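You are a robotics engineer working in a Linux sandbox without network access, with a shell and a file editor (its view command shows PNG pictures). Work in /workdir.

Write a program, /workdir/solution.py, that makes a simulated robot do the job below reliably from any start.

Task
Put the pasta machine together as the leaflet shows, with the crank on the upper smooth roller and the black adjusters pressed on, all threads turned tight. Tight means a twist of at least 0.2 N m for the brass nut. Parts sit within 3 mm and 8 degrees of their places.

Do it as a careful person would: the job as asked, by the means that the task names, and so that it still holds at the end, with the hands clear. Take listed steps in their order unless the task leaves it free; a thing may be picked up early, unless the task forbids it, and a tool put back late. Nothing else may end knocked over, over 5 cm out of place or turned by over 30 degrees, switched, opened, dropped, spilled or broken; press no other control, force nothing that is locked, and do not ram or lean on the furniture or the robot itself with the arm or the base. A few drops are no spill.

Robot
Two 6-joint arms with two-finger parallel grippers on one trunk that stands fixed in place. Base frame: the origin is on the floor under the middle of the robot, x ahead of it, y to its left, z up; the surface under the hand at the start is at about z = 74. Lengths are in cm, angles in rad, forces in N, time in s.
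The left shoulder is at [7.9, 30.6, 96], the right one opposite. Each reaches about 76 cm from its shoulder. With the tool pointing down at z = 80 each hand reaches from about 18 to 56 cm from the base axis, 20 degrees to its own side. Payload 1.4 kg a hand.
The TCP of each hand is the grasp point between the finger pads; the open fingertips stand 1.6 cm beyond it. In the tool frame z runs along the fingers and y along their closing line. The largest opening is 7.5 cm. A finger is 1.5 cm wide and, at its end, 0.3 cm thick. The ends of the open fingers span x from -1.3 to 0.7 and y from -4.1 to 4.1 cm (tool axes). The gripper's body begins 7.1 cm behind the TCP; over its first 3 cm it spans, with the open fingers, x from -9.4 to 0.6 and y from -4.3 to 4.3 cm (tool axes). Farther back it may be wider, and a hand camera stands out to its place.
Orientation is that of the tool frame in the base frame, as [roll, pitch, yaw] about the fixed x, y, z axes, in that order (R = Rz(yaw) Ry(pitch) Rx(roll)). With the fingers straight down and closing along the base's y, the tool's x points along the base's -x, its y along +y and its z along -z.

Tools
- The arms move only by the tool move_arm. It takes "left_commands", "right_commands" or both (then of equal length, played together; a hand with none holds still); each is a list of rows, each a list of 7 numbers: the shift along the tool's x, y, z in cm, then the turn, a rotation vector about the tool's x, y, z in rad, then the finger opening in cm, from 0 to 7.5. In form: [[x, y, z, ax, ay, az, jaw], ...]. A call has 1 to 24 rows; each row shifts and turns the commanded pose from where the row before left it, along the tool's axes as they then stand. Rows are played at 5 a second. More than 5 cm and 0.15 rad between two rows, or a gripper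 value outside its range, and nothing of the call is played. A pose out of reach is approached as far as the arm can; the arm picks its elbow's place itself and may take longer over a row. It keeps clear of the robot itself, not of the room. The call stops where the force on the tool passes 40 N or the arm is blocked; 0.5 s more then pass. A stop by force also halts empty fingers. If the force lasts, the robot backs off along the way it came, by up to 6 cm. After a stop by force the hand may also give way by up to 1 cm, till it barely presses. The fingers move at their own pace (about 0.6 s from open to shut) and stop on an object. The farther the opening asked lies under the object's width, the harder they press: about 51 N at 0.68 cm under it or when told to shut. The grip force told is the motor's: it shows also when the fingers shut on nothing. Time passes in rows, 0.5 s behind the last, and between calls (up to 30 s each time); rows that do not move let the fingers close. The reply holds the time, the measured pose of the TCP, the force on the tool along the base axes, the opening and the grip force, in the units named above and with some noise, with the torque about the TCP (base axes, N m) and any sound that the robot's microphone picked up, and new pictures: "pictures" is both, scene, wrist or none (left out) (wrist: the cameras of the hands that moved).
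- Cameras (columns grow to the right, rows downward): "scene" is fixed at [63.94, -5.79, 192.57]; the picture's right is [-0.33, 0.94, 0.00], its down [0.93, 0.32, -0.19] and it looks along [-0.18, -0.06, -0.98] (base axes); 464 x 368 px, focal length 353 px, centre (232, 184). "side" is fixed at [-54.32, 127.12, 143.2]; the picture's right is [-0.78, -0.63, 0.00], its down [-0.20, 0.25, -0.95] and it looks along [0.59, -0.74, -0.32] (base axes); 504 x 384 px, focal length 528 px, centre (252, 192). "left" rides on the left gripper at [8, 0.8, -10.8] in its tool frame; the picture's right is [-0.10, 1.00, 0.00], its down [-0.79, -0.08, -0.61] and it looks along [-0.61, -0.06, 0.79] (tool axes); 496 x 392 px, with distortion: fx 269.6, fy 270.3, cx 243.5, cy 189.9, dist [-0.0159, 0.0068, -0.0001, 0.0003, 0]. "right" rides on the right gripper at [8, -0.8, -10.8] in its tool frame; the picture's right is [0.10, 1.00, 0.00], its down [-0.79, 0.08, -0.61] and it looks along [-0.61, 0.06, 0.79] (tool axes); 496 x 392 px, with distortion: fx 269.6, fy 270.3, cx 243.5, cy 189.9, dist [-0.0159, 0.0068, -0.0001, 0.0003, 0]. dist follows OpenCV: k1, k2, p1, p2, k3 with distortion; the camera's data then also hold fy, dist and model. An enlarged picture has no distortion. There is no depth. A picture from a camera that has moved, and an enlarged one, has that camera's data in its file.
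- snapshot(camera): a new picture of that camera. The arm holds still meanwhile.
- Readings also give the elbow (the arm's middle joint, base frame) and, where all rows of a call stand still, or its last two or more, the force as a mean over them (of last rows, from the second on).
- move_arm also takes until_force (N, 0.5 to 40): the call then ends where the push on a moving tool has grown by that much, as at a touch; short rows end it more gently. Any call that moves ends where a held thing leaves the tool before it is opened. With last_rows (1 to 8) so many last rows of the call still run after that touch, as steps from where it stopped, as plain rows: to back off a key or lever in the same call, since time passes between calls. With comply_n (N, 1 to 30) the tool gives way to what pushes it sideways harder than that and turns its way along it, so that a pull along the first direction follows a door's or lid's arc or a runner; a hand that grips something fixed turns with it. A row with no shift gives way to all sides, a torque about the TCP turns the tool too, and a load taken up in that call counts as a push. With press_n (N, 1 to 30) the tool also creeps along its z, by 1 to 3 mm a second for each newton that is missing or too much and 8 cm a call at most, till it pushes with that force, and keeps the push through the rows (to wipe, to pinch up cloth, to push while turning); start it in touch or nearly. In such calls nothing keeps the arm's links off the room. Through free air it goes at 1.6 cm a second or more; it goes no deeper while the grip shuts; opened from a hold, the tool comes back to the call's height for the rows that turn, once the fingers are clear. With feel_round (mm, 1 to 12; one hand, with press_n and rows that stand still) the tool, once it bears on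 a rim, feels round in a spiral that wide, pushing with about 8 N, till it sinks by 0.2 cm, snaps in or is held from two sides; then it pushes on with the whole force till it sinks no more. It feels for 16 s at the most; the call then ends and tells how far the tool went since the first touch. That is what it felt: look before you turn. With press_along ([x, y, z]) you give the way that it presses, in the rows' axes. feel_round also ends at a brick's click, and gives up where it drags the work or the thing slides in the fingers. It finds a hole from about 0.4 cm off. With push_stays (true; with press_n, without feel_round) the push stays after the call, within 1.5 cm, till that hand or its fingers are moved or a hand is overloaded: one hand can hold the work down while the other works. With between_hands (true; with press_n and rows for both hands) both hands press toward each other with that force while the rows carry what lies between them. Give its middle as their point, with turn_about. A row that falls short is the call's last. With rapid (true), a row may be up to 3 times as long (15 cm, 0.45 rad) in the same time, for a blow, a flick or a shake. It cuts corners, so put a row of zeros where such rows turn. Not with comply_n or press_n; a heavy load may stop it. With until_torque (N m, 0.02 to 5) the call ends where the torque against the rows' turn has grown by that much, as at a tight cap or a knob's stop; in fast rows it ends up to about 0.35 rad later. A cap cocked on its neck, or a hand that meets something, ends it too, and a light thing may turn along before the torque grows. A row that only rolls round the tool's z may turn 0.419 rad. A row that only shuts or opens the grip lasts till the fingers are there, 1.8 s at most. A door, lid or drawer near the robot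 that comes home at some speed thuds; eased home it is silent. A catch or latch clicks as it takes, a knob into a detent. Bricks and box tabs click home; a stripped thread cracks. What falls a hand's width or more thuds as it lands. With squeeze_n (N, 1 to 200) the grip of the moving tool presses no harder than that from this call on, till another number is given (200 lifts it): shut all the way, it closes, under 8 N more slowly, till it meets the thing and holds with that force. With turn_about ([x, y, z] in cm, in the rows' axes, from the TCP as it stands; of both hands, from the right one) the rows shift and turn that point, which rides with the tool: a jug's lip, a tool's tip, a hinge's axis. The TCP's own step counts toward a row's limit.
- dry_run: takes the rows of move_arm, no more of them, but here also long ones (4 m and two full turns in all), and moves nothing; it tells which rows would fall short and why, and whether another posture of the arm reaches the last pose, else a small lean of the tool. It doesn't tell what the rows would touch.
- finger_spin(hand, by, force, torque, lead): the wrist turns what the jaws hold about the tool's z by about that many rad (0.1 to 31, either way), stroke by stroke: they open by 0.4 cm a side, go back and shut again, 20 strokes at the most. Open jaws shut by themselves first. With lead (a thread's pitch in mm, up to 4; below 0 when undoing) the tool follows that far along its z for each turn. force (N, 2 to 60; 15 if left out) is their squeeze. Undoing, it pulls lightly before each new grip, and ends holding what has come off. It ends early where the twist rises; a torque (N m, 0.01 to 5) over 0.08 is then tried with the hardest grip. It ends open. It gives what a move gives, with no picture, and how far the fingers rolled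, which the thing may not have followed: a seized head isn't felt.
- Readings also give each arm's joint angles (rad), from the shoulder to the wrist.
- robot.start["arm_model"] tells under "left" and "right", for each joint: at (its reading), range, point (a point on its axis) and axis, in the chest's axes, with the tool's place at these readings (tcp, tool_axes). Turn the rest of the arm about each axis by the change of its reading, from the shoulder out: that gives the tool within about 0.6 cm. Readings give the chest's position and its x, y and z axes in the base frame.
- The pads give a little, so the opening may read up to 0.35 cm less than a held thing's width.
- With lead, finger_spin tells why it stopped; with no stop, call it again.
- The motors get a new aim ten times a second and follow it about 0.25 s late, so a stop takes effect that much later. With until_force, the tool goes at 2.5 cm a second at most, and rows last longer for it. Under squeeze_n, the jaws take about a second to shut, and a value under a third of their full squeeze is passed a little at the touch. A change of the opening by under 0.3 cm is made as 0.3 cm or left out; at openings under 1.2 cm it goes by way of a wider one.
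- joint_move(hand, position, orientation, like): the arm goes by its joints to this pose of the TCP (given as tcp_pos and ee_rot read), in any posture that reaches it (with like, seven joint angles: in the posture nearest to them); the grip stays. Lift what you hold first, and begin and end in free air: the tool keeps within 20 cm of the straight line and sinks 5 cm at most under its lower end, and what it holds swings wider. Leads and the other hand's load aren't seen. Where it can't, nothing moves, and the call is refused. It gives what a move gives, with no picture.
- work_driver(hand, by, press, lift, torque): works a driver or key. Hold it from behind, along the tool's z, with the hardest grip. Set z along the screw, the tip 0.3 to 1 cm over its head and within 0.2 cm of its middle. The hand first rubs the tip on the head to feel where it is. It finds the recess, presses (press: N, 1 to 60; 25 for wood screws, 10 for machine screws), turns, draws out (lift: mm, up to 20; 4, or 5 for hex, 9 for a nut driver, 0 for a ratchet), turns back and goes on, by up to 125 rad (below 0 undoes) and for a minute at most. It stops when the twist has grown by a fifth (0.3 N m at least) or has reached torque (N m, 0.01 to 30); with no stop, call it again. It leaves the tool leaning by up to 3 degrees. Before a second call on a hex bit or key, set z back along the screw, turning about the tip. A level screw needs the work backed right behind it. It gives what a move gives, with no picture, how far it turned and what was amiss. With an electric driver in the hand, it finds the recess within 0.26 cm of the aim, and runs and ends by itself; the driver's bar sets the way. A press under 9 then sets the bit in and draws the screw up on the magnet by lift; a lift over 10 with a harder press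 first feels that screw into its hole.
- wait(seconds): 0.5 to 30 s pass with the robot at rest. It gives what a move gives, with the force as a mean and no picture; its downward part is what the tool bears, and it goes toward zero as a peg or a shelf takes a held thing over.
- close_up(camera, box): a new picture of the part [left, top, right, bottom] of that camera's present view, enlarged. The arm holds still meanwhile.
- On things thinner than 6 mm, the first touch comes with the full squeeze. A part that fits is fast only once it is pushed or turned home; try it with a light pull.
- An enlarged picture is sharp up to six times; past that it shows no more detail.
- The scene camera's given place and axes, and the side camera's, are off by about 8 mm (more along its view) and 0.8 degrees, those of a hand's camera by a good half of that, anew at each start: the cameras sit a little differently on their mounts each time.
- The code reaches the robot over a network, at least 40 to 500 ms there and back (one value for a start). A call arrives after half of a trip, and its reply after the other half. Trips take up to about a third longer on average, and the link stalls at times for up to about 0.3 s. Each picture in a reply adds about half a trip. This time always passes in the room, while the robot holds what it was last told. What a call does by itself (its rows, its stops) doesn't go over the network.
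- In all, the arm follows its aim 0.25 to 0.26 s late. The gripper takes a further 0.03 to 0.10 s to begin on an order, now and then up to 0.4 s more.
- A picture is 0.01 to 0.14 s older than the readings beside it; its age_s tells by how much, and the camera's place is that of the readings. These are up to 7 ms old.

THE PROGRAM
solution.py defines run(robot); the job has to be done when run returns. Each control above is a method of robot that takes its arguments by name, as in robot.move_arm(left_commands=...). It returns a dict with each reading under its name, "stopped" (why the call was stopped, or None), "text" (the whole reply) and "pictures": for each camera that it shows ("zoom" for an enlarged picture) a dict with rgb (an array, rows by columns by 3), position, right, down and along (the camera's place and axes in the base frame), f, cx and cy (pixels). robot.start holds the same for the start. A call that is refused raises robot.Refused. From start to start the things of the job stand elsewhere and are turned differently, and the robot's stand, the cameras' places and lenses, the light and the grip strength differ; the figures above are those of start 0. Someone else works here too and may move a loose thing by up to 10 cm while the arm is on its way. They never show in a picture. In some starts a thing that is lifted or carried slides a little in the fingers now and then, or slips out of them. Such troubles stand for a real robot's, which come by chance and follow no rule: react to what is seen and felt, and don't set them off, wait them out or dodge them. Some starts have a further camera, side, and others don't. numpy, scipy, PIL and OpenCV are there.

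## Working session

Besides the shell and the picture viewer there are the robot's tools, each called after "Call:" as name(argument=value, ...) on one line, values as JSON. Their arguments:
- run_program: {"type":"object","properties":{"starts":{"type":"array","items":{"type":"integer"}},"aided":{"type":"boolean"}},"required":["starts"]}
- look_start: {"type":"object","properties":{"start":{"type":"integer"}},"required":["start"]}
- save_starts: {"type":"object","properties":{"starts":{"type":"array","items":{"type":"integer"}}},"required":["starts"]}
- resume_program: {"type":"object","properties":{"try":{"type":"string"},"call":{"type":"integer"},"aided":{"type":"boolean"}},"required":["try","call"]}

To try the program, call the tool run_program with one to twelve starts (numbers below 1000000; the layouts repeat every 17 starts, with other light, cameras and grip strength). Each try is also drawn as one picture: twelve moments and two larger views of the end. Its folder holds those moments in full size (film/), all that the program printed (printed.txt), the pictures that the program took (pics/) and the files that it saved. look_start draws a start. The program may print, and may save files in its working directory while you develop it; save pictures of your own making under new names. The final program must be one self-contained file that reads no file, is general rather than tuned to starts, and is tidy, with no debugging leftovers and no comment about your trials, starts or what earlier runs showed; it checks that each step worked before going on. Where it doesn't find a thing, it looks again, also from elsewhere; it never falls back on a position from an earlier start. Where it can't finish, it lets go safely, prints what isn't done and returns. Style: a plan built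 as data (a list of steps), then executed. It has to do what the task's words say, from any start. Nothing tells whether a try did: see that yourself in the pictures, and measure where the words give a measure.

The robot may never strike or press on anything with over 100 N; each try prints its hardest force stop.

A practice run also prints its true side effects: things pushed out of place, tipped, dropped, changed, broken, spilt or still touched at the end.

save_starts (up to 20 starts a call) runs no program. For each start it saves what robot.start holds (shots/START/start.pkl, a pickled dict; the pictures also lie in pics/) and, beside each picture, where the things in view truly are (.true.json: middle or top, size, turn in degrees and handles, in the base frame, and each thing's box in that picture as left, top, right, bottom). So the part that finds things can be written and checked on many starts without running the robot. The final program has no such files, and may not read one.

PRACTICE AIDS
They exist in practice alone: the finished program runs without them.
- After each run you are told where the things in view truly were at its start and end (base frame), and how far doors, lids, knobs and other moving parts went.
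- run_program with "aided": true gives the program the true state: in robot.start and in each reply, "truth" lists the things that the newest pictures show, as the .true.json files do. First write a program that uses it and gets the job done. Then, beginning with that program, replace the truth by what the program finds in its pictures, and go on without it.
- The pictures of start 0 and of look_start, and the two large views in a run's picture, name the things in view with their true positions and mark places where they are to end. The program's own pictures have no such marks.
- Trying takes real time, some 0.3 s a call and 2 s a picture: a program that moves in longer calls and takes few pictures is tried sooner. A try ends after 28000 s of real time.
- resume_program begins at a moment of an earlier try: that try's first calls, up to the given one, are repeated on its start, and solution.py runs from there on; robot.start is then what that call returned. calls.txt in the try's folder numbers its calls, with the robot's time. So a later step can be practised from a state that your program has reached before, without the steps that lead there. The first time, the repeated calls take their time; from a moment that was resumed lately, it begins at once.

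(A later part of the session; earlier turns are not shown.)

```bash
cd /workdir; cat src/i_arm.py src/k_motion.py
```

```text
# ---------------------------------------------------------------- the arms

FIN_Z = (-4.8, -4.0, -3.0, -2.0, -1.0, 0.0, 1.6)
FIN_BACK = (-8.6, -6.4, -4.9, -3.8, -2.9, -2.0, -0.6)
FIN_THICK = (2.9, 2.4, 1.9, 1.35, 0.85, 0.5, 0.3)
FIN_FRONT, WIDEST, LINK_RADIUS = 0.65, 7.5, 4.8


def finger_balls():
    """Balls (x, y, z, radius) that fill one finger, with its inner face at y = 0."""
    balls = []
    for z in (1.45, 0.95, 0.35, -0.35, -1.15, -2.05, -3.05, -4.2):
        radius = np.interp(z, FIN_Z, FIN_THICK) / 2
        front, back = FIN_FRONT - radius, np.interp(z, FIN_Z, FIN_BACK) + radius
        balls += [(x, radius, z, radius) for x in np.linspace(back, front, 1 + math.ceil((front - back) / max(0.6, 1.5 * radius)))]
    return np.array(balls)


FINGER = finger_balls()
PALM = np.array([(x, y, -7.2, 1.45) for x in np.linspace(-8.3, -0.6, 5) for y in np.linspace(-3.2, 3.2, 4)]
                + [(-4.4, 0, -10.5, 3.3), (-4.4, 0, -13.5, 3.4), (-4.4, 0, -16.6, 3.9)] + [(x, 0, -12.3, 1.0) for x in (0, 2, 4, 6)])


def hand_shape(opening):
    """The gripper as it hides things from its own camera."""
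    s = Shape().block((-9.4, 0.6), (-4.4, 4.4), (-8.3, -6.1))
    levels = (1.7, 0.8, 0.0, -1.0, -2.0, -3.0, -4.0, -6.2)
    for front, rear in zip(levels, levels[1:]):
        for side in (-1, 1):
            across = side * (opening / 2 - 0.08), side * (opening / 2 + np.interp(rear, FIN_Z, FIN_THICK) + 0.1)
            s.block((np.interp(rear, FIN_Z, FIN_BACK), FIN_FRONT + 0.1), across, (rear, front))
    return s.finish()


class Friction:
    """Learns how far each joint's command has to lead it, from the lead that is left when the joint stops."""

    LOCAL = np.array([1.5, 2.5, 2.5, 2.5, 2.0, 2.0]) * 1e-3

    def __init__(self):
        base, per_load = np.array([6, 9, 8, 19, 15, 14]) * 1e-3, np.array([0, 1.7, 1.6, 4, 4, 0]) * 1e-3
        self.terms = np.stack([base, per_load, *np.zeros((3, 6))], 1)
        self.P = np.array([np.diag(np.square([0.3 * b, 0.3 * p, 0.5 * p, l, l])) for b, p, l in zip(base, per_load, self.LOCAL)])
        self.posture = np.zeros(6)

    @staticmethod
    def features(way, torque):
        return np.stack([way, way * np.abs(torque), torque, way, np.ones(6)], 1)

    def lead(self, way, torque):
        return (self.terms * self.features(way, torque)).sum(1)

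    def learn(self, q, way, torque, lead):
        keep = np.ones(5)
        keep[3:] = math.exp(-0.03 - np.linalg.norm(q - self.posture) / 0.6)
        self.posture, self.terms = q, self.terms * keep
        self.P = self.P * np.outer(keep, keep) + np.eye(5) * (1 - keep ** 2) * self.LOCAL[:, None, None] ** 2
        surprise = lead - self.lead(way, torque)
        for j, row in enumerate(self.features(way, torque)):
            if way[j]:
                pull = self.P[j] @ row
                total = row @ pull + 0.8e-3 ** 2
                total = max(total, surprise[j] ** 2 / 16)
                self.terms[j] += pull * surprise[j] / total
                self.P[j] -= np.outer(pull, pull) / total


class Arm:
    """One arm: where it truly is, and commands that take it to true poses in spite of friction."""

    def __init__(self, robot, hand, calibration):
        self.robot, self.hand, self.calibration = robot, hand, calibration
        self.kin, self.friction = Kinematics(robot.start, hand), Friction()
        self.command = read_pose(robot.start, hand)
        self.lens = robot.start["pictures"][hand]
        self.stated_mount = inv(self.command) @ camera_pose(self.lens)
        self.jaw, self.load, self.adrift, self.heard = WIDEST, 0.0, True, ""
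        self.held, self.hold, self.gripped, self.partner = None, None, None, None
        self.note(robot.start)

    def note(self, reply):
        """Takes in the readings of a reply; pose and joint readings together are steadier than either."""
        q, T = read_joints(reply, self.hand), read_pose(reply, self.hand)
        weights = np.repeat([1 / 0.01, 1 / 1e-3], 3)
        J = self.kin.jacobian(q, T[:3, 3]) * weights[:, None]
        self.read = q + np.linalg.solve(J.T @ J + np.eye(6) / 0.4e-3 ** 2, J.T @ (weights * offset_of(T, self.kin.forward(q))))
        self.width, self.reply = reply[self.hand + "_grip_width"], reply
        self.aim = self.kin.solve(self.command)[0][0]
        self.torque = self.kin.holding_torque(self.read) + STIFFNESS * (self.aim - self.read)

    @property
    def q(self):
        return self.read + self.calibration.error(self.hand, self.torque)

    @property
    def tool(self):
        return self.kin.forward(self.q)

    @property
    def mount(self):
        return self.calibration.mount(self.hand, self.stated_mount)

    @property
    def camera(self):
        return self.tool @ self.mount

    @property
    def grasp(self):
        """The held thing's pose in the tool frame."""
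        return self.mount @ self.hold

    def hand_balls(self, opening):
        right = FINGER + (0, opening / 2, 0, 0)
        return np.vstack([right, right * (1, -1, 1, 1), PALM, (8.5, self.stated_mount[1, 3], -11.8, 1.55)])

    def lowest(self, tools, openings):
        """The height of the hand's lowest point at each of these tool poses."""
        balls = self.hand_balls(0)
        heights = tools[:, 2, :3] @ balls[:, :3].T - balls[:, 3]
        fingers = heights[:, :2 * len(FINGER)].min(1) - np.abs(tools[:, 2, 1]) * openings / 2
        return tools[:, 2, 3] + np.minimum(fingers, heights[:, 2 * len(FINGER):].min(1))

    def balls(self, tools, opening):
        """Centres (n, balls, 3) and radii of the balls that fill hand and arm at these tool poses."""
        tools, own = np.reshape(tools, (-1, 4, 4)), self.hand_balls(opening)
        elbow, wrist, centre = np.moveaxis(self.kin.solve(tools)[2], 1, 0)
        links = [a + s * (b - a) for a, b in ((self.kin.root + 0 * elbow, elbow), (elbow, wrist)) for s in np.linspace(0.2, 1, 5)]
        links = np.stack(links + [(wrist + centre) / 2], 1)
        hand = own[:, :3] @ tools[:, :3, :3].transpose(0, 2, 1) + tools[:, None, :3, 3]
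        return np.concatenate([hand, links], 1), np.concatenate([own[:, 3], np.full(links.shape[1], LINK_RADIUS)])

    def torque_for(self, q, force, point=None):
        """Joint torques with which the hand pushes with this force (N) at a point of the tool frame."""
        at = apply(self.kin.forward(q), (0, 0, 0) if point is None else point)
        return self.kin.jacobian(q, at)[:3].T @ force / 100

    def aims(self, path, force=(0, 0, 0), point=None):
        """Commanded joint angles that make the true ones follow a path, and the way each joint is last driven."""
        stuck, way, aims = self.q, np.zeros(6), []
        for q in path:
            driven = np.abs(q - stuck) > 0.0008
            way = np.where(driven, np.sign(q - stuck), way)
            stuck = np.where(driven, q, stuck)
            own = self.kin.holding_torque(q)
            extra = self.torque_for(q, EZ * self.load) + self.torque_for(q, np.array(force, float), point)
            lead = self.friction.lead(way, own + extra) + extra / STIFFNESS
            aims.append(stuck - self.calibration.error(self.hand, own + STIFFNESS * lead) + lead)
        return aims, way

    def rows(self, aims):
        """Rows that lead the commanded pose through these joint angles."""
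        rows = []
        for q in aims:
            start, goal = self.command, self.kin.forward(np.clip(q, self.kin.least, self.kin.limits[:, 1]))
            distance, angle = gap(start, goal)
            count = math.ceil(max(distance / 4.9, angle / 0.147, 1e-6))
            for k in range(count):
                after = between(start, goal, (k + 1) / count)
                step = inv(self.command) @ after
                rows.append([*step[:3, 3].tolist(), *rotvec(step).tolist(), self.jaw])
                self.command = after
        return rows

    def still(self, count):
        return [[0, 0, 0, 0, 0, 0, self.jaw]] * count

    def halted(self, reply):
        """After a stop the commands of both arms start afresh at about the read poses."""
        for arm in (self, self.partner):
            arm.command, arm.adrift = read_pose(reply, arm.hand), True
            arm.note(reply)

    def play(self, rows, **options):
        for first in range(0, len(rows), 24):
            reply = self.robot.move_arm(**{self.hand + "_commands": rows[first:first + 24]}, **options)
            self.heard += str(reply.get("heard", ""))
            if reply["stopped"]:
                trace("stopped", self.hand, reply["stopped"])
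                self.halted(reply)
                if "left the tool" in reply["stopped"]:
                    self.note(self.robot.wait(seconds=1.0))
                return False
            self.adrift |= "out of reach" in reply["text"]
        self.note(reply)
        return True

    def anchor(self):
        """Sets the commanded pose to a known one; needs free air."""
        T = self.command if gap(self.command, self.kin.forward(self.read))[0] < 3 else self.kin.forward(self.read)
        self.command = T
        reply = self.robot.joint_move(hand=self.hand, position=T[:3, 3].tolist(),
                                      orientation=Rotation.from_matrix(T[:3, :3]).as_euler("xyz").tolist())
        self.adrift = False
        self.note(reply)

    def follow(self, path, free=True, rest=1, force=(0, 0, 0), point=None):
        """Moves along true joint angles; in free air the outcome teaches the friction model."""
        aims, way = self.aims(path, force, point)
        before = self.q
        done = self.play(self.rows(aims) + self.still(rest))
        if done and free and not self.adrift:
            extra = self.torque_for(self.read, EZ * self.load)
            own = self.kin.holding_torque(self.read) + extra
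            lead = self.aim - self.read - extra / STIFFNESS
            record("friction", self.hand, self.read, way, own, lead, self.friction.lead(way, own), self.q - before, path[-1] - self.q, len(path), rest)
            self.friction.learn(self.read, way, own, lead)
        return done

    def line(self, goal, step, start=None):
        start = self.tool if start is None else start
        distance, angle = gap(start, goal)
        count = math.ceil(max(distance, 25 * angle, 0.01) / step)
        shares = np.arange(1, count + 1) / count
        if count > 1:
            shares = np.concatenate([[0.25 / count], shares[:-1], [1 - 0.3 / count, 1]])
        return list(self.kin.solve(np.array([between(start, goal, s) for s in shares]))[0])

    def glide(self, goal, step=1.5, **options):
        return self.follow(self.line(goal, step), **options)

    def miss(self, goal, point=(0, 0, 0)):
        """From a point of the tool frame to where it would be at the goal."""
        return apply(goal, point) - apply(self.tool, point)

    def reach(self, goal, tolerance, point=(0, 0, 0), tries=3, step=1.0):
        """Glides to a pose through free air, and again while a point of the tool misses its place by too much."""
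        for _ in range(tries):
            if not self.glide(goal, step):
                raise Trouble(f"the {self.hand} hand met something")
            record("reach", self.hand, self.miss(goal, point))
            if np.linalg.norm(self.miss(goal, point)) < tolerance:
                break

    def relax(self):
        """Brings the command back to where the arm is, so that it presses on nothing."""
        self.play(self.rows([(self.aim + self.read) / 2, self.read]))

    def grip(self, opening, **options):
        self.jaw = float(np.clip(opening, 0, WIDEST))
        return self.play(self.still(2), **options)


def play_together(rows):
    """Plays rows for both arms at once."""
    length = max(map(len, rows.values())) + 2
    rows = {arm: own + arm.still(length - len(own)) for arm, own in rows.items()}
    leader = next(iter(rows))
    for first in range(0, length, 24):
        reply = leader.robot.move_arm(**{arm.hand + "_commands": own[first:first + 24] for arm, own in rows.items()})
        if reply["stopped"]:
            return leader.halted(reply)
    for arm in rows:
        arm.note(reply)
# ---------------------------------------------------------------- moving about without touching anything

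def clearance(world, arm, tools, opening, solids, carried=None):
    """For each tool pose the least distance from arm, hand and carried points to table, things and the other arm."""
    tools = np.reshape(tools, (-1, 4, 4))
    centres, radii = arm.balls(tools, opening)
    own = np.inf
    if carried is not None:
        points = carried @ tools[:, :3, :3].transpose(0, 2, 1) + tools[:, None, :3, 3]
        own = np.linalg.norm(points[:, :, None] - centres[:, None, radii == LINK_RADIUS][:, :, :5], axis=3).min((1, 2)) - LINK_RADIUS - 1
        centres, radii = np.concatenate([centres, points], 1), np.concatenate([radii, np.full(len(carried), 0.3)])
    room = np.minimum(centres[..., 2] - world.level, SIDE_LIMIT - np.abs(centres[..., 1])) - radii
    small = radii < 2
    for chosen, within in ((small, 4.5), (~small, 8.0)):
        points = centres[:, chosen].reshape(-1, 3)
        distance = solids.distance(points, within).reshape(len(tools), -1) - radii[chosen]
        room[:, chosen] = np.minimum(room[:, chosen], distance)
    return np.minimum(room.min(1), own)


SIDE_LIMIT = 64.0


def arm_room(arm, tools):
    other = arm.partner
    mine, radii = arm.balls(tools, arm.width)
    theirs, sizes = other.balls(other.tool, other.width)
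    a, b = radii > 1.1, sizes > 1.1
    apart = np.linalg.norm(mine[:, a, None] - theirs[0, b], axis=3) - radii[a, None] - sizes[b]
    return apart.min((1, 2))


def joint_path(arm, corners, pace=1.0):
    """Joint angles row by row along straight pieces, gentle at both ends."""
    dense = np.vstack([np.linspace(a, b, 12, endpoint=False) for a, b in zip(corners, corners[1:])] + [corners[-1]])
    poses = [arm.kin.forward(q) for q in dense]
    rows = np.cumsum([0] + [max(d / 3.6, a / 0.125, 1e-9) for d, a in map(gap, poses, poses[1:])]) / pace
    ease = np.array([0.25, 0.85])
    marks = np.concatenate([ease, np.linspace(0.85, rows[-1] - 0.85, math.ceil(rows[-1] - 1.7) + 1)[1:-1], rows[-1] - ease[::-1], rows[-1:]]) \
        if rows[-1] > 2.2 else rows[-1] * np.array([0.15, 0.5, 0.85, 1])
    return np.stack([np.interp(marks, rows, column) for column in dense.T], 1)


def route(world, arm, goal, opening, inland=None):
    """Corners in joint space of a way to the goal that keeps clear of everything, or None.

    With inland, a held part stays that far inside the table's edge, or as far as it is at the ends of the way."""
    start, end = arm.q, arm.kin.solve(goal)[0][0]
    solids = world.obstacles()
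    carried = apply(arm.grasp, arm.held.shape.outline) if arm.held else None
    room = lambda tools: np.minimum(clearance(world, arm, tools, opening, solids, carried), arm_room(arm, tools) - 2)
    ends = np.array([arm.tool, goal])
    slack = room(ends) - 0.25
    depth = lambda tools: world.inland((tools @ arm.grasp @ pose(arm.held.shape.centre))[:, :3, 3]).min()
    inland = inland and min(inland, depth(ends) - 1.5)

    def drawn_off(q, back, height):
        T = arm.kin.forward(q) @ shift(z=-back)
        straight, margin, _ = arm.kin.solve(np.array([moved(T, (0, 0, height)), T]))
        if margin[0] > 0.03 or margin[1] < 0:
            return np.clip(straight[0], *arm.kin.limits.T)
        return straight[1] - np.eye(6)[1] * height / max(30.0, np.linalg.norm(T[:2, 3] - arm.kin.root[:2]))

    def is_clear(a, b):
        count = 2 + int(np.abs(b - a) @ (50, 50, 40, 25, 20, 10) / 2.0)
        tools = np.array([arm.kin.forward(q) for q in np.linspace(a, b, min(count, 45))])
        away = np.linalg.norm(tools[:, None, :3, 3] - ends[:, :3, 3], axis=2)
        return (inland is None or depth(tools) > inland) and (room(tools) >= np.minimum(2.0, (slack + 0.08 * away).min(1))).all()

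    def ways_out(q):
        """Lists of corners that lead from an end of the way into open air, each with its length."""
        ways = []
        for back in (0, 3, 7):
            way = [q, drawn_off(q, back, 0)][:1 + bool(back)]
            if len(way) == 1 or is_clear(*way):
                ways.append((1.5 * back, way))
                for height in (4, 8, 13, 19, 26):
                    way = way + [drawn_off(q, back, height)]
                    if not is_clear(*way[-2:]):
                        break
                    ways.append((1.5 * back + height, way))
        return ways

    if is_clear(start, end):
        return [start, end]
    pairs = sorted(itertools.product(ways_out(start), ways_out(end)), key=lambda pair: pair[0][0] + pair[1][0])
    for (_, out), (_, back) in pairs[1:25] + pairs[25::5]:
        if is_clear(out[-1], back[-1]):
            return out + back[::-1]
    middle = arm.kin.solve(tool_pose(arm.kin.root + ((36, 0, 6) if inland else (26, 0, 8)), 0, 0.3))[0][0]
    halves = []
    for q in (start, end):
        via = np.concatenate([q[:1], middle[1:]])
        halves.append(next((way + [via] for _, way in sorted(ways_out(q), key=lambda item: item[0]) if is_clear(way[-1], via)), None))
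    return halves[0] + halves[1][::-1] if all(halves) and is_clear(halves[0][-1], halves[1][-1]) else None


def travel(world, arm, goal, opening=None, rest=1):
    """Takes the hand to a pose through free air; the other arm makes way if it has to."""
    opening = arm.jaw if opening is None else opening
    wide = arm.width if arm.held else max(opening, arm.width)
    steady(world, arm)
    find_way = lambda: arm.held and route(world, arm, goal, wide, 9.0) or route(world, arm, goal, wide)
    corners = find_way()
    if corners is None and not is_parked(arm.partner):
        park(world, arm.partner)
        corners = find_way()
    arm.jaw = float(min(opening, WIDEST))
    go_along(world, arm, corners, rest)


def go_along(world, arm, corners, rest=1):
    if corners is None:
        raise Trouble(f"the {arm.hand} arm finds no free way")
    arrived = arm.follow(joint_path(arm, corners), rest=rest)
    check_hold(world, arm)
    if not arrived:
        raise Trouble(f"the {arm.hand} arm was stopped on its way")
    steady(world, arm)


def steady(world, arm):
    """Gives an arm whose commanded pose is in doubt a known one, if it has room for that."""
    carried = apply(arm.grasp, arm.held.shape.outline) if arm.held else None
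    if arm.adrift and clearance(world, arm, arm.tool, arm.width, world.obstacles(), carried)[0] > 1.2:
        arm.anchor()
        check_hold(world, arm)


def parking_poses(arm):
    """Poses with the hand drawn in high beside its shoulder."""
    outward = -arm.kin.side
    places = ((0.2, 18), (0.7, 18), (-0.5, 18), (-1.0, 16), (-1.45, 15))
    return [tool_pose(arm.kin.root + (radius * math.cos(a), outward * radius * math.sin(a), 4), outward * a, 0.1) for a, radius in places]


def is_parked(arm):
    return gap(arm.tool, parking_poses(arm)[0])[0] < 3


def park(world, arm):
    if not is_parked(arm):
        steady(world, arm)
        go_along(world, arm, route(world, arm, parking_poses(arm)[0], arm.width))


def clear_the_view(world, unseen):
    """Parks both arms where they hide least from the scene camera, above all of what is unseen; gives what they hide."""
    view = world.expected_view()
    weight = (world.work_area(view) & ~world.work_area(view, 22)) * (1 + 20 * unseen)
    for arm in world.arms.values():
        poses = parking_poses(arm)
        hidden = [(world.arm_mask(view, [(arm, T)]) * weight).sum() + 30 * k for k, T in enumerate(poses)]
        travel(world, arm, poses[np.argmin(hidden)])
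    return world.arm_mask(view, [(arm, arm.tool) for arm in world.arms.values()])


def viewing_poses(world, arm, target, count, near=20, far=36):
    """Random tool poses, well clear of everything, from which the hand's camera sees the target."""
    random = np.random.default_rng(int(arm.reply["time"]))
    sight, tools = arm.mount[:3, :3] @ unit((0, -0.3, 1)), []
    towards = math.atan2(*(target - arm.kin.root)[1::-1])
    for _ in range(count):
        R = tool_pose((0, 0, 0), towards + random.uniform(-1.7, 1.7), random.uniform(-0.7, 0.9), random.uniform(-0.7, 0.7))[:3, :3]
        if (R @ sight)[2] < -0.5:
            tools.append(pose(target - random.uniform(near, far) * R @ sight - R @ arm.mount[:3, 3], R))
    tools = np.array(tools)
    q, margin, _ = arm.kin.solve(tools)
    tools = tools[(margin > 0.15) & (np.abs(q[:, 4] - QUARTER) < 1.0) & (tools[:, 2, 3] > world.level + 14)]
    return tools[np.minimum(clearance(world, arm, tools, arm.width, world.obstacles()), arm_room(arm, tools) - 3) > 2.9] if len(tools) else tools


def look_at_machine(world, arm):
    view = world.close_up(arm, apply(world.machine, BASE.shape.corners), 1.0 + 3 * world.calibration.doubt(arm))
    return world.sight_machine(arm, view)


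def confirm_machine(world, arm):
    if not look_at_machine(world, arm):
        raise Trouble("the machine is not where it was")


def look_from_elsewhere(world, arm, target):
    """Takes the hand to a nearby pose from which its camera has a free view of a point from another side."""
    tools = viewing_poses(world, arm, target, 400, 16, 26)
    eyes = (tools @ arm.mount)[:, :3, 3]
    sides = np.array([unit(eye - target) @ unit(arm.camera[:3, 3] - target) for eye in eyes])
    costs = np.abs(arm.kin.solve(tools)[0] - arm.q).max(1) + 3 * (sides > 0.9) - 2 * (eyes[:, 2] - target[2]) / 20
    travel(world, arm, tools[costs.argmin()], rest=2)


def calibrate(world, arm, looks):
    """Looks at the machine from the poses that tell most about the arm's errors."""
    calibration = world.calibration
    park(world, arm.partner)
    tools = list(viewing_poses(world, arm, apply(world.machine, (-1.8, 0, 3)), 500))
    good = 0
    for _ in range(2 * looks):
        def worth(T):
            q = arm.kin.solve(T)[0][0]
            rows = calibration.hand_rows(arm.hand, arm.kin, q, arm.kin.holding_torque(q), T @ arm.mount)
            return np.linalg.slogdet(calibration.expect(rows) + spread(0.05, 0.1))[1] - 0.5 * np.abs(q - arm.q).max()
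        if good == looks or not tools:
            break
        travel(world, arm, tools.pop(int(np.argmax([worth(T) for T in tools]))), rest=2)
        good += look_at_machine(world, arm)
    if good < looks - 1:
        raise Trouble(f"the {arm.hand} hand's camera does not make out the machine")
```

```bash
cd /workdir; cat src/j_world.py
```

```text
# ---------------------------------------------------------------- what is where

class Thing:
    """A part or rack: loose on the table, in a hand, or seated at a pose in the machine's frame."""

    def __init__(self, sighting):
        self.kind, self.shape = sighting.kind, sighting.kind.shape
        self.T, self.cov, self.score = sighting.T, sighting.cov, sighting.score
        self.seat, self.snapped, self.fell = None, False, False

    @property
    def centre(self):
        return apply(self.T, self.shape.centre)


STAND = Shape().block((-20, 14.5), (-42, 42), (0, 91)).finish()


class World:
    """The robot's picture of the table, and the looks that keep it true."""

    def __init__(self, robot):
        self.robot = robot
        self.calibration = Calibration(74.0)
        self.arms = {hand: Arm(robot, hand, self.calibration) for hand in HANDS}
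        self.arms["left"].partner, self.arms["right"].partner = self.arms["right"], self.arms["left"]
        self.lens = robot.start["pictures"]["scene"]
        self.things, self.fixtures, self.outline = [], [(STAND, np.eye(4))], None
        self.has_machine, self.berth = False, None
        self.filled, self.refuted, self.fallen = {}, [], set()

    @property
    def machine(self):
        return self.calibration.machine

    @property
    def level(self):
        return self.calibration.level

    def loose(self, kind=None):
        held = [arm.held for arm in self.arms.values()]
        return [t for t in self.things if t.seat is None and t not in held and kind in (None, t.kind)]

    def built(self, but=()):
        seated = [(t.shape, self.machine @ t.seat) for t in self.things if t.seat is not None and t not in but]
        return [(BASE.shape, self.machine)] * self.has_machine + seated

    def placed(self, but=()):
        """Shapes and poses of all that stands on the table."""
        return self.built(but) + [(t.shape, t.T) for t in self.loose() if t not in but]

    def obstacles(self, but=(), more=()):
        return Solids(self.placed(but) + self.fixtures + list(more))

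    def inland(self, points):
        """How far points lie inside the table's outline."""
        return np.array([cv2.pointPolygonTest(self.outline, p[:2].tolist(), True) for p in np.reshape(points, (-1, 3))])

    def on_table(self, point):
        return self.inland(point)[0] > -2

    def ground(self, thing):
        """The height on which a part stands: the table's, or that of the base plate or a rack if it has fallen there."""
        column = [(*thing.centre[:2], self.level + rise) for rise in np.arange(0.05, 1.3, 0.1)]
        under = Solids(self.built()[:1] + [(t.shape, t.T) for t in self.loose() if not t.kind.grips])
        return self.level + 0.1 * (under.distance(np.array(column)) < 0).sum() * (thing.fell and thing.shape.radius < 3)

    def unfound(self):
        """The kinds of parts of which too few have been seen for sure."""
        is_sure = lambda t: t.score > 0.6 or t not in self.loose()
        return [kind for kind, count in KIT.items() if kind.grips and sum(t.kind is kind and is_sure(t) for t in self.things) < count]

    def reserved(self):
        """Patches of the table that stay free for the machine and for the hands at its ends."""
        patch = np.array([(x, y, 0) for x in (-16, 21) for y in (-9, 9)])
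        place = apply(self.machine if self.berth is None else self.berth, patch)
        return [np.vstack([apply(self.machine, patch), place, place + (12, 0, 0)])]

    def forget(self, thing):
        """Strikes out a thing that is not where it was believed to be."""
        self.things.remove(thing)
        self.filled = {seat: part for seat, part in self.filled.items() if part is not thing}

    # -- pictures

    def expected_view(self, arm=None):
        """A camera's present view, without taking a picture."""
        if arm is None:
            return View(self.lens, self.calibration.scene(camera_pose(self.lens)))
        return View(dict(arm.lens, dist=0), arm.camera)

    def sees_machine(self, arm, tool, held, T, opening):
        """Whether the hand's camera would make out the machine past the fingers and a held shape at T."""
        view = self.expected_view(arm)
        view.T = tool @ arm.mount
        blockers = Solids(self.built() + [(held, T), (hand_shape(opening), tool)])
        return sum(len(view.visible(shape, P, blockers, 250)) for shape, P in self.built() if shape in LANDMARKS) > 150

    def shows_machine(self, arm, tools):
        """For each tool pose, whether the hand's camera has a good part of the base, a frame or a bar in its picture."""
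        view, cameras, shares = self.expected_view(arm), tools @ arm.mount, [np.zeros(len(tools))]
        for shape, T in self.built():
            if shape in LANDMARKS:
                local = (apply(T, shape.spots) - cameras[:, None, :3, 3]) @ cameras[:, :3, :3]
                shares.append((np.abs(local[..., :2]) * view.f < local[..., 2:] * view.size / 2).all(2).mean(1))
        return np.max(shares, 0) > 0.45

    def close_up(self, arm, points, border=0.0):
        """An enlarged picture, by a hand's camera or else the scene's, that shows these points."""
        whole = self.expected_view(arm)
        points = np.reshape(points, (-1, 3))
        pixels, pad = whole.project(points), border * whole.scale(points.mean(0))
        low, high = np.clip(pixels.min(0) - pad, 0, whole.size), np.clip(pixels.max(0) + pad, 0, whole.size)
        half = whole.size / 2 * np.clip(((high - low) / whole.size).max(), 1 / 6, 1)
        middle = np.clip((low + high) / 2, half, whole.size - half)
        box = np.round(np.concatenate([middle - half, middle + half])).astype(int).tolist()
        reply = self.robot.close_up(camera=arm.hand if arm else "scene", box=box)
        if arm and arm.hand + "_tcp_pos" in reply:
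            arm.note(reply)
        return View(reply["pictures"]["zoom"], self.expected_view(arm).T)

    def arm_mask(self, view, poses):
        mask = np.zeros(view.size[::-1], np.uint8)
        for arm, T in poses:
            centres, radii = arm.balls(T, arm.width)
            for centre, radius in zip(centres[0], radii):
                if (centre - view.T[:3, 3]) @ view.T[:3, 2] > 3:
                    cv2.circle(mask, view.project(centre).astype(int).tolist(), int((radius + 1.2) * view.scale(centre)), 1, -1)
        return mask > 0

    def work_area(self, view, far=82):
        mask = np.zeros(view.size[::-1], np.uint8)
        corners = [(x, y, self.level) for x, y in ((16, -62), (far, -62), (far, 62), (16, 62))]
        return cv2.fillConvexPoly(mask, view.project(corners).astype(np.int32), 1) > 0

    def overview(self):
        """The work area from the scene camera, put together from enlarged tiles."""
        whole = self.robot.snapshot(camera="scene")["pictures"]["scene"]
        view = self.expected_view()
        tile = (view.size * min(1.0, view.scale(np.array([50, 0, self.level])) / 11)).astype(int)
        y, x = np.nonzero(self.work_area(view))
        cover = lambda v, n, limit: np.linspace(v.min(), max(v.min(), v.max() - n), math.ceil((np.ptp(v) + 1) / (n - 2))).clip(0, limit - n).astype(int)
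        tiles = [self.robot.close_up(camera="scene", box=[int(v) for v in (left, top, left + tile[0], top + tile[1])])["pictures"]["zoom"]
                 for top in cover(y, tile[1], view.size[1]) for left in cover(x[(y >= top) & (y < top + tile[1])], tile[0], view.size[0])]
        return add_paints(View(stitch(whole, tiles), view.T), self.level)

    def table_top(self, view):
        """Marks the pixels of the table that neither the arms nor the leaflet cover; notes the table's outline and the leaflet."""
        scale = view.scale(np.array([50, 0, self.level])) / 4
        small = lambda image: cv2.resize(image.astype(np.uint8), None, fx=0.25, fy=0.25, interpolation=cv2.INTER_AREA)
        disc = lambda cm: cv2.getStructuringElement(cv2.MORPH_ELLIPSE, (2 * round(cm * scale / 2) + 1,) * 2)
        hull = lambda mask: cv2.convexHull(np.argwhere(mask)[:, ::-1] * 4 + 2)
        filled = lambda corners: cv2.fillConvexPoly(np.zeros(view.size[::-1], np.uint8), corners, 1)
        arms = self.arm_mask(view, [(arm, arm.tool) for arm in self.arms.values()])
        labels, _ = ndimage.label(cv2.erode(small(view.paints[TABLE]), disc(1)) > 200)
        sizes = np.bincount(labels.ravel())[1:]
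        corners = hull(np.isin(labels, 1 + np.flatnonzero(sizes > 0.01 * sizes.max())))
        top, around = (cv2.dilate(filled(corners), np.ones((int(cm * 8 * scale),) * 2)) > 0 for cm in (0.4, 1.75))
        paper = cv2.morphologyEx(small(view.paints[STEEL] * (around & ~arms)), cv2.MORPH_OPEN, disc(0.5)) > 128
        paper = ndimage.binary_fill_holes(cv2.morphologyEx(paper.astype(np.uint8), cv2.MORPH_CLOSE, disc(1)))
        labels, count = ndimage.label(cv2.morphologyEx(paper.astype(np.uint8), cv2.MORPH_OPEN, disc(5)))
        beyond = ~small(self.work_area(view, 78)).astype(bool) | (ndimage.binary_erosion(np.ones_like(paper), iterations=3) == 0)
        sheet = np.isin(labels, [k for k in range(1, count + 1) if beyond[labels == k].any()])
        if self.outline is None:
            self.outline = view.on_level(corners[:, 0], self.level)[:, :2].astype(np.float32)
        if sheet.any():
            top &= cv2.dilate(filled(hull(sheet)), np.ones((int(4 * scale),) * 2)) == 0
            self.fixtures[1:] = [leaflet_at(view.on_level(hull(sheet)[:, 0], self.level))]
        return top & ~arms & self.work_area(view)

    def survey(self):
        """Looks over the whole table for the machine and for all loose things."""
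        view = self.overview()
        record_view(view)
        allowed = self.table_top(view)
        if not (self.has_machine and self.sight_machine(None, view)):
            self.find_machine(view, allowed)
        known, others = self.loose(), self.built()
        self.things = [t for t in self.things if t not in known]
        others += [(arm.held.shape, arm.tool @ arm.grasp) for arm in self.arms.values() if arm.held]
        erase(view, others)
        for kind, count in KIT.items():
            count -= sum(t.kind is kind for t in self.things)
            things = self.look_for(view, kind, count, others, allowed) if count else []
            for thing in [t for t in known if t.kind is kind]:
                anew = next((t for t in things if np.linalg.norm(t.centre - thing.centre) < 2), None)
                if anew is None:
                    hidden = not allowed[tuple(np.clip(view.project(thing.centre), 0, view.size - 1).astype(int)[::-1])]
                    thing.score = min(thing.score, 0.61 if hidden else 0.45)
                    things.append(thing)
                elif thing.score > 0.6 and not thing.fell:
                    anew.fell = False
                    if kind.rest_of(anew.T) is not kind.rest_of(thing.T) and np.linalg.norm(anew.centre - thing.centre) < 0.8:
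                        things[things.index(anew)] = thing
            things = sorted(things, key=lambda t: -t.score)[:count]
            trace("survey", kind.name, [(t.centre.round(1).tolist(), round(heading(t.T) / DEG), round(t.score, 2)) for t in things])
            self.things += things
            others += [(t.shape, t.T) for t in things]
            erase(view, [(t.shape, t.T) for t in things if t.score > 0.6])

    def look_for(self, view, kind, count, others, allowed):
        """Things of a kind in a picture: first as they usually lie, then in every way that they can."""
        found = []
        for every_rest in (False, True)[:len(kind.rests)]:
            if sum(s.score > 0.6 for s in found) < count or kind in self.fallen:
                more = search(view, kind, self.level, others, count + 1, allowed, self.on_table, every_rest)
                found = sorted(found + more, key=lambda s: -s.score)
        things = []
        for sighting in found:
            near = lambda centre: np.linalg.norm(sighting.centre - centre) < 1.5
            if not any(near(t.centre) for t in things) and (sighting.score > 0.7 or not any(near(c) for k, c in self.refuted if k is kind)):
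                things.append(Thing(sighting))
                things[-1].cov = sighting.cov + kind.rest_of(sighting.T).spread(sighting.T, 0.35, 1.0)
                things[-1].fell = kind in self.fallen
        return things

    def find_machine(self, view, allowed):
        found = search(view, BASE, self.level, [], 1, allowed, self.on_table)
        if not found:
            raise Trouble("the machine's base is not in sight")
        self.calibration.machine = pose((*found[0].T[:2, 3], self.level), rot(EZ * heading(found[0].T)))
        self.calibration.loosen(3, 6)
        self.has_machine = True
        self.sight_machine(None, view)

    def riders(self, arm, camera):
        """The hand and what it holds, as bodies that ride with its camera."""
        bodies = [Body(hand_shape(arm.width), inv(arm.mount), camera, matched=False)]
        return bodies + ([Body(arm.held.shape, arm.hold, camera, matched=False)] if arm.held else [])

    def fit_machine(self, arm, view, calibration):
        """Fits the machine into a picture and corrects a calibration by it; gives the support, or 0 if it is not seen well."""
        view.T = self.expected_view(arm).T
        rows = calibration.hand_rows(arm.hand, arm.kin, arm.q, arm.torque, view.T) if arm else calibration.scene_rows(view.T)
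        camera = Unknown(view.T, calibration.expect(rows))
        marks = [Body(shape, T, matched=shape in LANDMARKS) for shape, T in self.built()]
        hiding = [Body(t.shape, t.T, matched=False) for t in self.loose() if t.shape.radius > 6] + (self.riders(arm, camera) if arm else [])
        support, seen = align(view, camera, marks, hiding)
        strain = camera.strain
        trace("sight", arm and arm.hand, "support %.2f seen %d strain %.1f" % (support, seen, strain), camera.offset[:3], camera.offset[3:] / DEG)
        record("sight", arm and (arm.hand, arm.read, arm.torque), inv(self.machine) @ camera.T, camera.cov, support)
        snap("machine", view, marks + hiding)
        calibration.absorb(rows, camera)
        return support * (seen > 80 and support > (0.48 if strain < 12 else 0.6) and strain < 80), seen

    def sight_machine(self, arm, view):
        """Corrects the calibration by a picture of the machine, more freely if that fits far better; tells whether it was seen."""
        if arm:
            self.calibration.move_on(arm.hand, arm.q)
        better = copy.deepcopy(self.calibration)
        support, seen = self.fit_machine(arm, view, better)
        if arm and support < 0.76:
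            freer = copy.deepcopy(self.calibration)
            freer.unsettle(arm.hand)
            other, _ = self.fit_machine(arm, view, freer)
            if other > support + 0.04 + 12 / max(seen, 1) * bool(support):
                better, support = freer, other
        if support:
            before = self.expected_view().T
            self.calibration.adopt(better)
            for thing in self.loose() if arm else ():
                thing.T = self.expected_view().T @ inv(before) @ thing.T
        view.T = self.expected_view(arm).T
        return bool(support)

    def sight_thing(self, arm, thing):
        """Fits a loose thing afresh into a hand's picture; tells whether it is still about where it was."""
        kind, shape = thing.kind, thing.shape
        level = self.ground(thing)
        thing.T = moved(thing.T, EZ * max(0.0, level - apply(thing.T, shape.corners)[:, 2].min()) * (level > self.level))
        view = add_paints(self.close_up(arm, apply(thing.T, shape.corners), 3.0), self.level, white=0.1)
        others = self.placed([thing]) + [(hand_shape(arm.width), arm.tool)]
        cov = thing.cov + spread((0.35, 0.35, 0.2), (0.4, 0.4, 3.0))
        sunk = lambda s: max(0.0, level - 0.3 - apply(s.T, shape.corners)[:, 2].min())
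        rating = lambda s: s.score * (0.6 + 0.4 * s.paint) - 0.2 * sunk(s)
        best, rivals = judge(view, kind, thing.T, cov, others, True), []
        if kind.rest_of(thing.T).turns > 4:
            rivals.append(judge(view, kind, reversed_pose(best.T, best.centre), cov, others, True))
        if best.score < kind.sure or thing.fell:
            for rest in enumerate(kind.rests):
                rivals += [judge(view, kind, T, rest[1].spread(T, 1.0, 6.0) + spread(0.2, 0.4), others, True)
                           for _, _, T in sweep(view, kind, [rest], thing.centre, level, 2.5)[:2 + (len(kind.rests) == 1)]]
        trace("rivals", [(round(rating(s), 2), round(s.paint, 2), round(sunk(s), 2), kind.rests.index(kind.rest_of(s.T))) for s in [best] + rivals])
        rival = max(rivals, key=rating, default=best)
        best = rival if rating(rival) > rating(best) + (0.02 if thing.fell else 0.1) else best
        if sunk(best):
            ray = best.centre - view.T[:3, 3]
            best = judge(view, kind, moved(best.T, ray / ray[2] * (sunk(best) + 0.3)), spread((0.4, 0.4, 0.08), (0.4, 0.4, 3.0)), others, True)
        trace("thing", kind.name, "score %.2f" % best.score, best.centre - thing.centre, "turn %.1f" % (gap(kind.twin_nearest(best.T, thing.T), thing.T)[1] / DEG), best.centre)
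        snap(kind.name, view, [Body(shape, best.T)] + [Body(s, T, matched=False) for s, T in others])
        if best.score > kind.sure - 0.15:
            thing.T, thing.cov = best.T, best.cov
        return best.score > kind.sure - 0.15

    def sight_held(self, arm, view, poses, cov, pivot):
        """Fits the held thing into its hand's picture, starting from likely poses; gives the best fit."""
        shape = arm.held.shape
        part = view.crop(apply(poses[0], shape.centre), 1.6 * shape.radius + 1.5, 45.0)
        others = [(hand_shape(arm.width), arm.tool)] + self.built()
        best = max((locate(part, shape, T, cov, pivot, others) for T in poses), key=lambda body: body.support)
        trace("held", arm.held.kind.name, "support %.2f seen %d" % (best.support, best.seen), arm.tool[:3, :3].T @ best.where.offset[:3], arm.tool[:3, :3].T @ best.where.offset[3:] / DEG, "width", arm.width)
        snap("held", part, [best] + [Body(s, T, matched=False) for s, T in others])
        return best


LANDMARKS = (BASE.shape, FRAME.shape, BAR.shape)


def leaflet_at(outline):
    """The leaflet as a board that leans back from the near edge of its outline on the table's plane."""
    sides = [(a, b) for a, b in zip(outline, np.roll(outline, -1, 0)) if abs(b[1] - a[1]) > 2 * abs(b[0] - a[0])]
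    weigh = lambda side: abs(side[1][1] - side[0][1]) * (max(side[0][0], side[1][0]) < outline[:, 0].min() + 10)
    a, b = sorted(max(sides, key=weigh), key=lambda p: p[1]) if sides else (outline[0], outline[0] + EY)
    T = pose(a, rot(EZ * math.atan2(a[0] - b[0], b[1] - a[1])))
    local = apply(inv(T), outline)
    near = local[local[:, 0] < 2.5]
    board = Shape().block((0, 6), (near[:, 1].min() - 1, near[:, 1].max() + 1), (-3, 32)).finish()
    return board, T @ shift(local[:, 0].min() - 0.3) @ turn(EY, 20 * DEG)
```

```bash
cd /workdir; cat src/m_handle.py src/n_job.py src/o_run.py
```

```text
# ---------------------------------------------------------------- picking up and putting down

def look_at_held(world, arm, grasps=None, freedom=1.0, view=None):
    """Finds how the held thing sits in the fingers, searching more widely if it has slid."""
    view = view or world.close_up(arm, apply(arm.tool @ arm.grasp, arm.held.shape.corners), 1.5)
    poses, fits = [arm.tool @ grasp for grasp in grasps or [arm.grasp]], []
    for scale in (freedom, 3.0):
        cov = spread(scale * np.array([0.25, 0.1, 0.25]), scale * np.array([2.0, 4.0, 2.0]), arm.tool)
        fits.append(world.sight_held(arm, view, poses, cov, arm.tool[:3, 3]))
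        if fits[0].support > 0.62:
            break
    best = fits[-1] if fits[-1].support > fits[0].support + 0.06 else fits[0]
    if best.support > 0.35:
        arm.hold = inv(view.T) @ best.T
    return best.support


def close_fingers(arm, width):
    jaws = [width + 0.25, width - 0.2, 0.0, 0.0] if width > 1.2 else [0.0, 0.0]
    arm.jaw = 0.0
    arm.play([[0, 0, 0, 0, 0, 0, min(jaw, WIDEST)] for jaw in jaws])


def pick(world, arm, thing, T, grip):
    """Takes a loose thing; gives False, with the hand still empty, if it lies so differently that another grip is due."""
    kind, planned = thing.kind, T @ grip.T
    travel(world, arm, planned @ shift(z=-STAND_OFF), grip.width + grip.slack, rest=2)
    if not world.sight_thing(arm, thing):
        world.forget(thing)
        world.refuted.append((kind, thing.centre))
        raise Trouble(f"the {kind.name} is not where it was")
    T = kind.twin_nearest(thing.T, T)
    tool = T @ grip.T
    distance, angle = gap(tool, planned)
    room = clearance(world, arm, tool, grip.width + grip.slack, world.obstacles([thing]))[0]
    trace("pick", arm.hand, kind.name, "off %.2f %.1f room %.2f margin %.2f" % (distance, angle / DEG, room, arm.kin.margin(tool)[0]))
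    if distance > 1.5 or angle > 12 * DEG or arm.kin.margin(tool)[0] < 0 or room < -0.1:
        return False
    arm.reach(tool @ shift(z=-2.2), 0.25)
    arm.reach(tool, 0.2, tries=2)
    slip = inv(arm.tool) @ tool
    slip = pose(slip[:3, 3] * (1, 0, 1), rot(rotvec(slip) * EY))
    close_fingers(arm, grip.width)
    if arm.width < max(0.25, 0.6 * grip.width - 0.2) or arm.width > grip.width + 1.0:
        let_go(world, arm, grip.width + grip.slack + 0.5)
        raise Trouble(f"the fingers missed the {kind.name}")
    grasps = [slip @ inv(grip.settled), slip @ inv(grip.T)]
    arm.held, arm.hold, arm.load, arm.gripped = thing, inv(arm.mount) @ grasps[0], kind.weight, grip
    arm.glide(moved(arm.tool, (0, 0, 2.8)), 0.9, rest=2)
    check_hold(world, arm)
    if look_at_held(world, arm, grasps[:1 + grip.poor]) < 0.4:
        trace("POOR VIEW OF HELD")
    return True


class Slipped(Trouble):
    """A part has left the fingers."""


def lose(world, arm):
    """Notes that the held thing has fallen; gives its name."""
    thing, arm.held, arm.load = arm.held, None, 0.0
    trace("LOST", thing.kind.name, apply(arm.tool @ arm.grasp, thing.shape.centre))
    world.forget(thing)
    world.fallen.add(thing.kind)
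    return thing.kind.name


def check_hold(world, arm):
    if arm.held and arm.width < 0.25:
        raise Slipped(f"the {lose(world, arm)} slipped out of the fingers")


def let_go(world, arm, opening):
    """Takes the strain off the arm, opens the fingers and draws them straight back."""
    arm.relax()
    arm.held, arm.load = None, 0.0
    arm.grip(opening)
    arm.glide(arm.tool @ shift(z=-STAND_OFF), 1.2, free=False)


def put_down(world, arm, T):
    """Stands the held thing on the table, at T or a twin of it."""
    thing = arm.held
    tools = T @ thing.kind.twins @ inv(arm.grasp)
    room = np.minimum(arm.kin.margin(tools), 0.3) - 0.1 * np.arccos(-tools[:, 2, 2].clip(-1, 1))
    tool = thing.kind.twin_nearest(T, T) @ inv(arm.grasp) if arm.kin.margin(T @ inv(arm.grasp))[0] > 0.02 else tools[room.argmax()]
    travel(world, arm, moved(tool, (0, 0, 2.5)))
    check_hold(world, arm)
    look_at_held(world, arm, freedom=0.5)
    tool = thing.kind.twin_nearest(T, tool @ arm.grasp) @ inv(arm.grasp)
    arm.glide(moved(tool, (0, 0, 0.5)), 1.0)
    arm.load = 0.0
    arm.glide(moved(tool, (0, 0, -0.45)), 0.35, free=False, rest=2)
    landed = arm.tool @ arm.grasp
    trace("put", thing.kind.name, landed[:3, 3] - T[:3, 3])
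    thing.T, thing.cov = moved(landed, (0, 0, world.level - apply(landed, thing.shape.corners)[:, 2].min())), spread((0.2, 0.2, 0.1), 2)
    thing.fell, thing.score = False, 1.0
    let_go(world, arm, arm.width + 1.0)


def put_away(world, arm):
    """Stands the held thing on any free spot."""
    T = handiest(free_spots(world, arm.held, world.reserved(), holder=arm), world.obstacles())
    if T is None:
        raise Trouble(f"there is no place to put the {arm.held.kind.name}")
    put_down(world, use(world, arm), T)


def use(world, arm):
    """Gets the other arm out of the way."""
    park(world, arm.partner)
    return arm


def set_aside(world, thing, spared=()):
    """Moves a loose part to a free spot within easy reach, after any that are in the way."""
    for _ in range(6):
        chain = plan_move(world, thing, None, spared)
        if chain is None:
            make_room(world, [thing])
            continue
        start, column, spot = chain[0]
        arm, T, grip = start.choice(column)
        if pick(world, use(world, arm), thing, T, grip):
            return put_down(world, arm, spot.choice(column)[1])
    raise Trouble(f"no grip works for the {thing.kind.name}")


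def make_room(world, things):
    """Takes away a part that keeps the hands from one of these."""
    for thing in things:
        blocker = blocker_of(world, thing)
        if blocker:
            return set_aside(world, blocker, [thing.centre + [(x, y, 0) for x in (-16, 8) for y in (-12, 12)]])
    raise Trouble(f"no hand can get at the {things[0].kind.name}")
# ---------------------------------------------------------------- getting the table ready

def look_over_table(world):
    """Surveys the table, and again with the arms parked otherwise while parts are missing."""
    unseen = clear_the_view(world, False)
    world.survey()
    for _ in range(2):
        if world.unfound() and unseen.any():
            unseen &= clear_the_view(world, unseen)
            world.survey()


def learn_arms(world):
    for arm in world.arms.values():
        calibrate(world, arm, 6)


def swept_by(world, T):
    """The patch of table over which the base slides to this pose."""
    plate = BASE.shape.hulls[0]
    return np.vstack([apply(between(world.machine, T, s), plate) for s in (0, 0.5, 1)])


def in_the_way(world, T, things):
    patch = cv2.convexHull(swept_by(world, T)[:, :2].astype(np.float32))
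    depth = lambda t: max(cv2.pointPolygonTest(patch, p[:2].tolist(), True) for p in apply(t.T, t.shape.outline))
    return [t for t in things if depth(t) > -1.6]


def rod_reach(world, T):
    """How far the farther rod is from the shoulder on its side."""
    rods = apply(T, [(-ROD, 0, 0), (ROD, 0, 0)])[:, :2]
    return max(np.linalg.norm(rods - arm.kin.root[:2], axis=1).min() for arm in world.arms.values())


def choose_berth(world):
    """A place for the base where a hand can stand straight over each rod, with little in the way."""
    racks, parts = [t for t in world.loose() if not t.kind.grips], [t for t in world.loose() if t.kind.grips]
    floor = Floor(world, [(t.shape, t.T) for t in racks])
    facing = math.copysign(QUARTER, heading(world.machine))
    places = [pose((x, y, world.level), rot(EZ * (facing + a * DEG))) for x in range(37, 47, 2) for y in np.arange(-9, 10, 1.5) for a in (-12, -6, 0, 6, 12)]

    def price(T):
        room = floor.room(apply(T, BASE.shape.outline)).min()
        return (20 * len(in_the_way(world, T, racks)) + len(in_the_way(world, T, parts)) + 6 / (room + 0.1)
                + 0.6 * max(0, rod_reach(world, T) - 41) + 0.4 * max(0, 14 - world.inland(T[:3, 3])[0]) + 0.05 * abs(wrap(heading(T) - facing)) / DEG)

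    return min((T for T in places if rod_reach(world, T) < 44.5), key=price)


def slide_base(world):
    """Takes the base by its two rods and slides it to its berth."""
    base = Thing(Sighting(BASE, world.machine, None, 1.0))
    ends = [Station(world, base, T, way=(0, 0, 0.1)) for T in (world.machine, world.berth)]
    obstacles = [world.obstacles(), Solids([(BASE.shape, world.berth)])]
    holds = {}
    for h, arm in enumerate(world.arms.values()):
        own = np.array([apply(world.machine, g.T[:3, 3])[1] * arm.kin.side < world.machine[1, 3] * arm.kin.side for g in BASE.grips])
        for end, solids in zip(ends, obstacles):
            end.check(solids, [(h, 0, g) for g in np.flatnonzero(own & np.isfinite(end.costs[h, 0]))])
        costs = np.where(own, ends[0].costs[h, 0] + ends[1].costs[h, 0], np.inf)
        if not np.isfinite(costs.min()):
            raise Trouble(f"the {arm.hand} hand cannot get at the base")
        holds[arm] = BASE.grips[costs.argmin()].T
    for arm, hold in holds.items():
        travel(world, arm, world.machine @ hold @ shift(z=-STAND_OFF), 3.5, rest=2)
        look_at_machine(world, arm)
        arm.reach(world.machine @ hold, 0.3, tries=2)
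    for arm in holds:
        close_fingers(arm, 0.8)
        if arm.width < 0.3:
            raise Trouble(f"the {arm.hand} hand missed its rod")
    rods = {arm: apply(inv(arm.tool), apply(world.machine @ hold, (0, 0, 0))) for arm, hold in holds.items()}
    holds = {arm: inv(world.machine) @ arm.tool for arm in holds}
    now, pull = world.machine, dict.fromkeys(holds, 0.0)
    for _ in range(4):
        count = math.ceil(gap(now, world.berth)[0] / 0.7 + 12 * gap(now, world.berth)[1]) + 2
        rows = {}
        for arm, hold in holds.items():
            path = arm.kin.solve(np.array([between(now, world.berth, (k + 1) / count) @ hold for k in range(count)]))[0]
            pull[arm] += 2.5
            way = (world.berth @ hold - now @ hold)[:3, 3]
            rows[arm] = arm.rows(arm.aims(path, pull[arm] * way / max(1.0, np.linalg.norm(way)))[0])
        play_together(rows)
        now = pose_from_pair([apply(hold, rods[arm]) for arm, hold in holds.items()], [apply(arm.tool, rods[arm]) for arm in holds], world.level)
        trace("slide", now[:3, 3], heading(now) / DEG, [arm.reply[arm.hand + "_wrist_force"] for arm in holds])
        if gap(now, world.berth)[0] < 0.8 and gap(now, world.berth)[1] < 3 * DEG:
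            break
    world.calibration.machine = now
    world.calibration.loosen(0.6, 2)
    for arm in holds:
        arm.relax()
    for arm in holds:
        let_go(world, arm, 3.5)
    world.berth = None


def pose_from_pair(own, found, level):
    """The pose on the table that takes two points of a body to where they were found."""
    angle = lambda pair: math.atan2(*(pair[1] - pair[0])[1::-1])
    R = rot(EZ * (angle(found) - angle(own)))
    return pose((*(np.mean(found, 0) - R @ np.mean(own, 0))[:2], level), R)


def bring_base_near(world):
    for _ in range(3):
        if rod_reach(world, world.machine) < 45:
            return
        world.berth = choose_berth(world)
        trace("berth", world.berth[:3, 3], heading(world.berth) / DEG)
        for thing in in_the_way(world, world.berth, [t for t in world.loose() if t.kind.grips]):
            set_aside(world, thing)
        checkpoint(world, "cleared")
        slide_base(world)
        look_over_table(world)
    raise Trouble("the base does not come within reach")


def gather(world):
    """Fetches forward the parts that the growing machine would cut off from the hands."""
    for thing in [t for t in world.loose() if t.kind.grips and t.kind is not FRAME]:
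        last = max(k for k, seat in enumerate(SEATS) if seat.kind is thing.kind)
        gone = {seat.kind for seat in SEATS[:last]} - {thing.kind}
        built = [(seat.kind.shape, world.machine @ seat.T) for seat in SEATS[:last]]
        is_open = lambda more: Station(world, thing, thing.T).is_open(world.obstacles([thing] + [t for t in world.loose() if t.kind in gone], more))
        if not is_open(built) and is_open([]):
            set_aside(world, thing)
# ---------------------------------------------------------------- the plan

class Step:
    def __init__(self, goal, action, seat=None):
        self.goal, self.action, self.seat = goal, action, seat

    def take(self, world):
        self.action(world, *([self.seat] if self.seat else []))


def make_plan():
    fastenings = {NUT: ("tighten", tighten), ADJUSTER: ("press home", press_home), CRANK: ("settle", settle_crank)}
    plan = [Step("find the parts", look_over_table),
            Step("learn the errors of the arms", learn_arms),
            Step("bring the base within reach", bring_base_near),
            Step("gather the far parts", gather)]
    for seat in SEATS:
        plan.append(Step(f"fit {seat.name}", install, seat))
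        if seat.kind in fastenings:
            verb, action = fastenings[seat.kind]
            plan.append(Step(f"{verb} {seat.name}", action, seat))
    return plan + [Step("draw the hands back", draw_back)]


def draw_back(world):
    for arm in world.arms.values():
        park(world, arm)


def get_clear(world):
    """Takes the strain off the arms, and empty fingers away from whatever they touch."""
    reply = world.robot.wait(seconds=0.5)
    for arm in world.arms.values():
        arm.note(reply)
        if arm.held and arm.width < 0.25:
            lose(world, arm)
        room = clearance(world, arm, arm.tool, arm.width, world.obstacles())[0]
        if not arm.held and room < 0.5:
            let_go(world, arm, max(arm.jaw, arm.width + RELEASE))
        elif arm.adrift and room < 2:
            arm.glide(moved(arm.tool, (0, 0, 3)), 0.9, free=False)


def give_up(world, left):
    """Puts down what the hands hold, draws them back and says what is not done."""
    try:
        get_clear(world)
        for arm in world.arms.values():
            if arm.held:
                put_away(world, arm)
        draw_back(world)
    except (Trouble, world.robot.Refused) as trouble:
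        print(f"while letting go: {trouble}")
    print("not done: " + "; ".join(step.goal for step in left))


def recover(world, setbacks):
    """Gets ready for another try: at first with a held part still in hand, later from a fresh look at the table."""
    get_clear(world)
    holders = [arm for arm in world.arms.values() if arm.held]
    if not holders or setbacks > 1:
        for arm in holders:
            put_away(world, arm)
        look_over_table(world)


MOST_SETBACKS = 8


def run(robot):
    world, plan = World(robot), make_plan()
    carry_out(world, plan, set())


def carry_out(world, plan, done):
    setbacks, upset = dict.fromkeys(plan, 0), False
    while left := [step for step in plan if step not in done or step.seat not in (None, *world.filled)]:
        step = left[0]
        done -= set(left)
        if setbacks[step] == MOST_SETBACKS:
            return give_up(world, left)
        try:
            if upset:
                recover(world, setbacks[step])
                upset = False
                continue
            trace("STEP", step.goal)
            step.take(world)
            done.add(step)
            checkpoint(world, [plan.index(s) for s in done])
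        except (Trouble, world.robot.Refused, ArithmeticError, ValueError, IndexError) as trouble:
            print(f"{step.goal}: {trouble}")
            trace("TROUBLE", trouble, "" if isinstance(trouble, Trouble) else traceback.format_exc())
            setbacks[step] += 1
            upset = True
    print("the pasta machine is put together")
```

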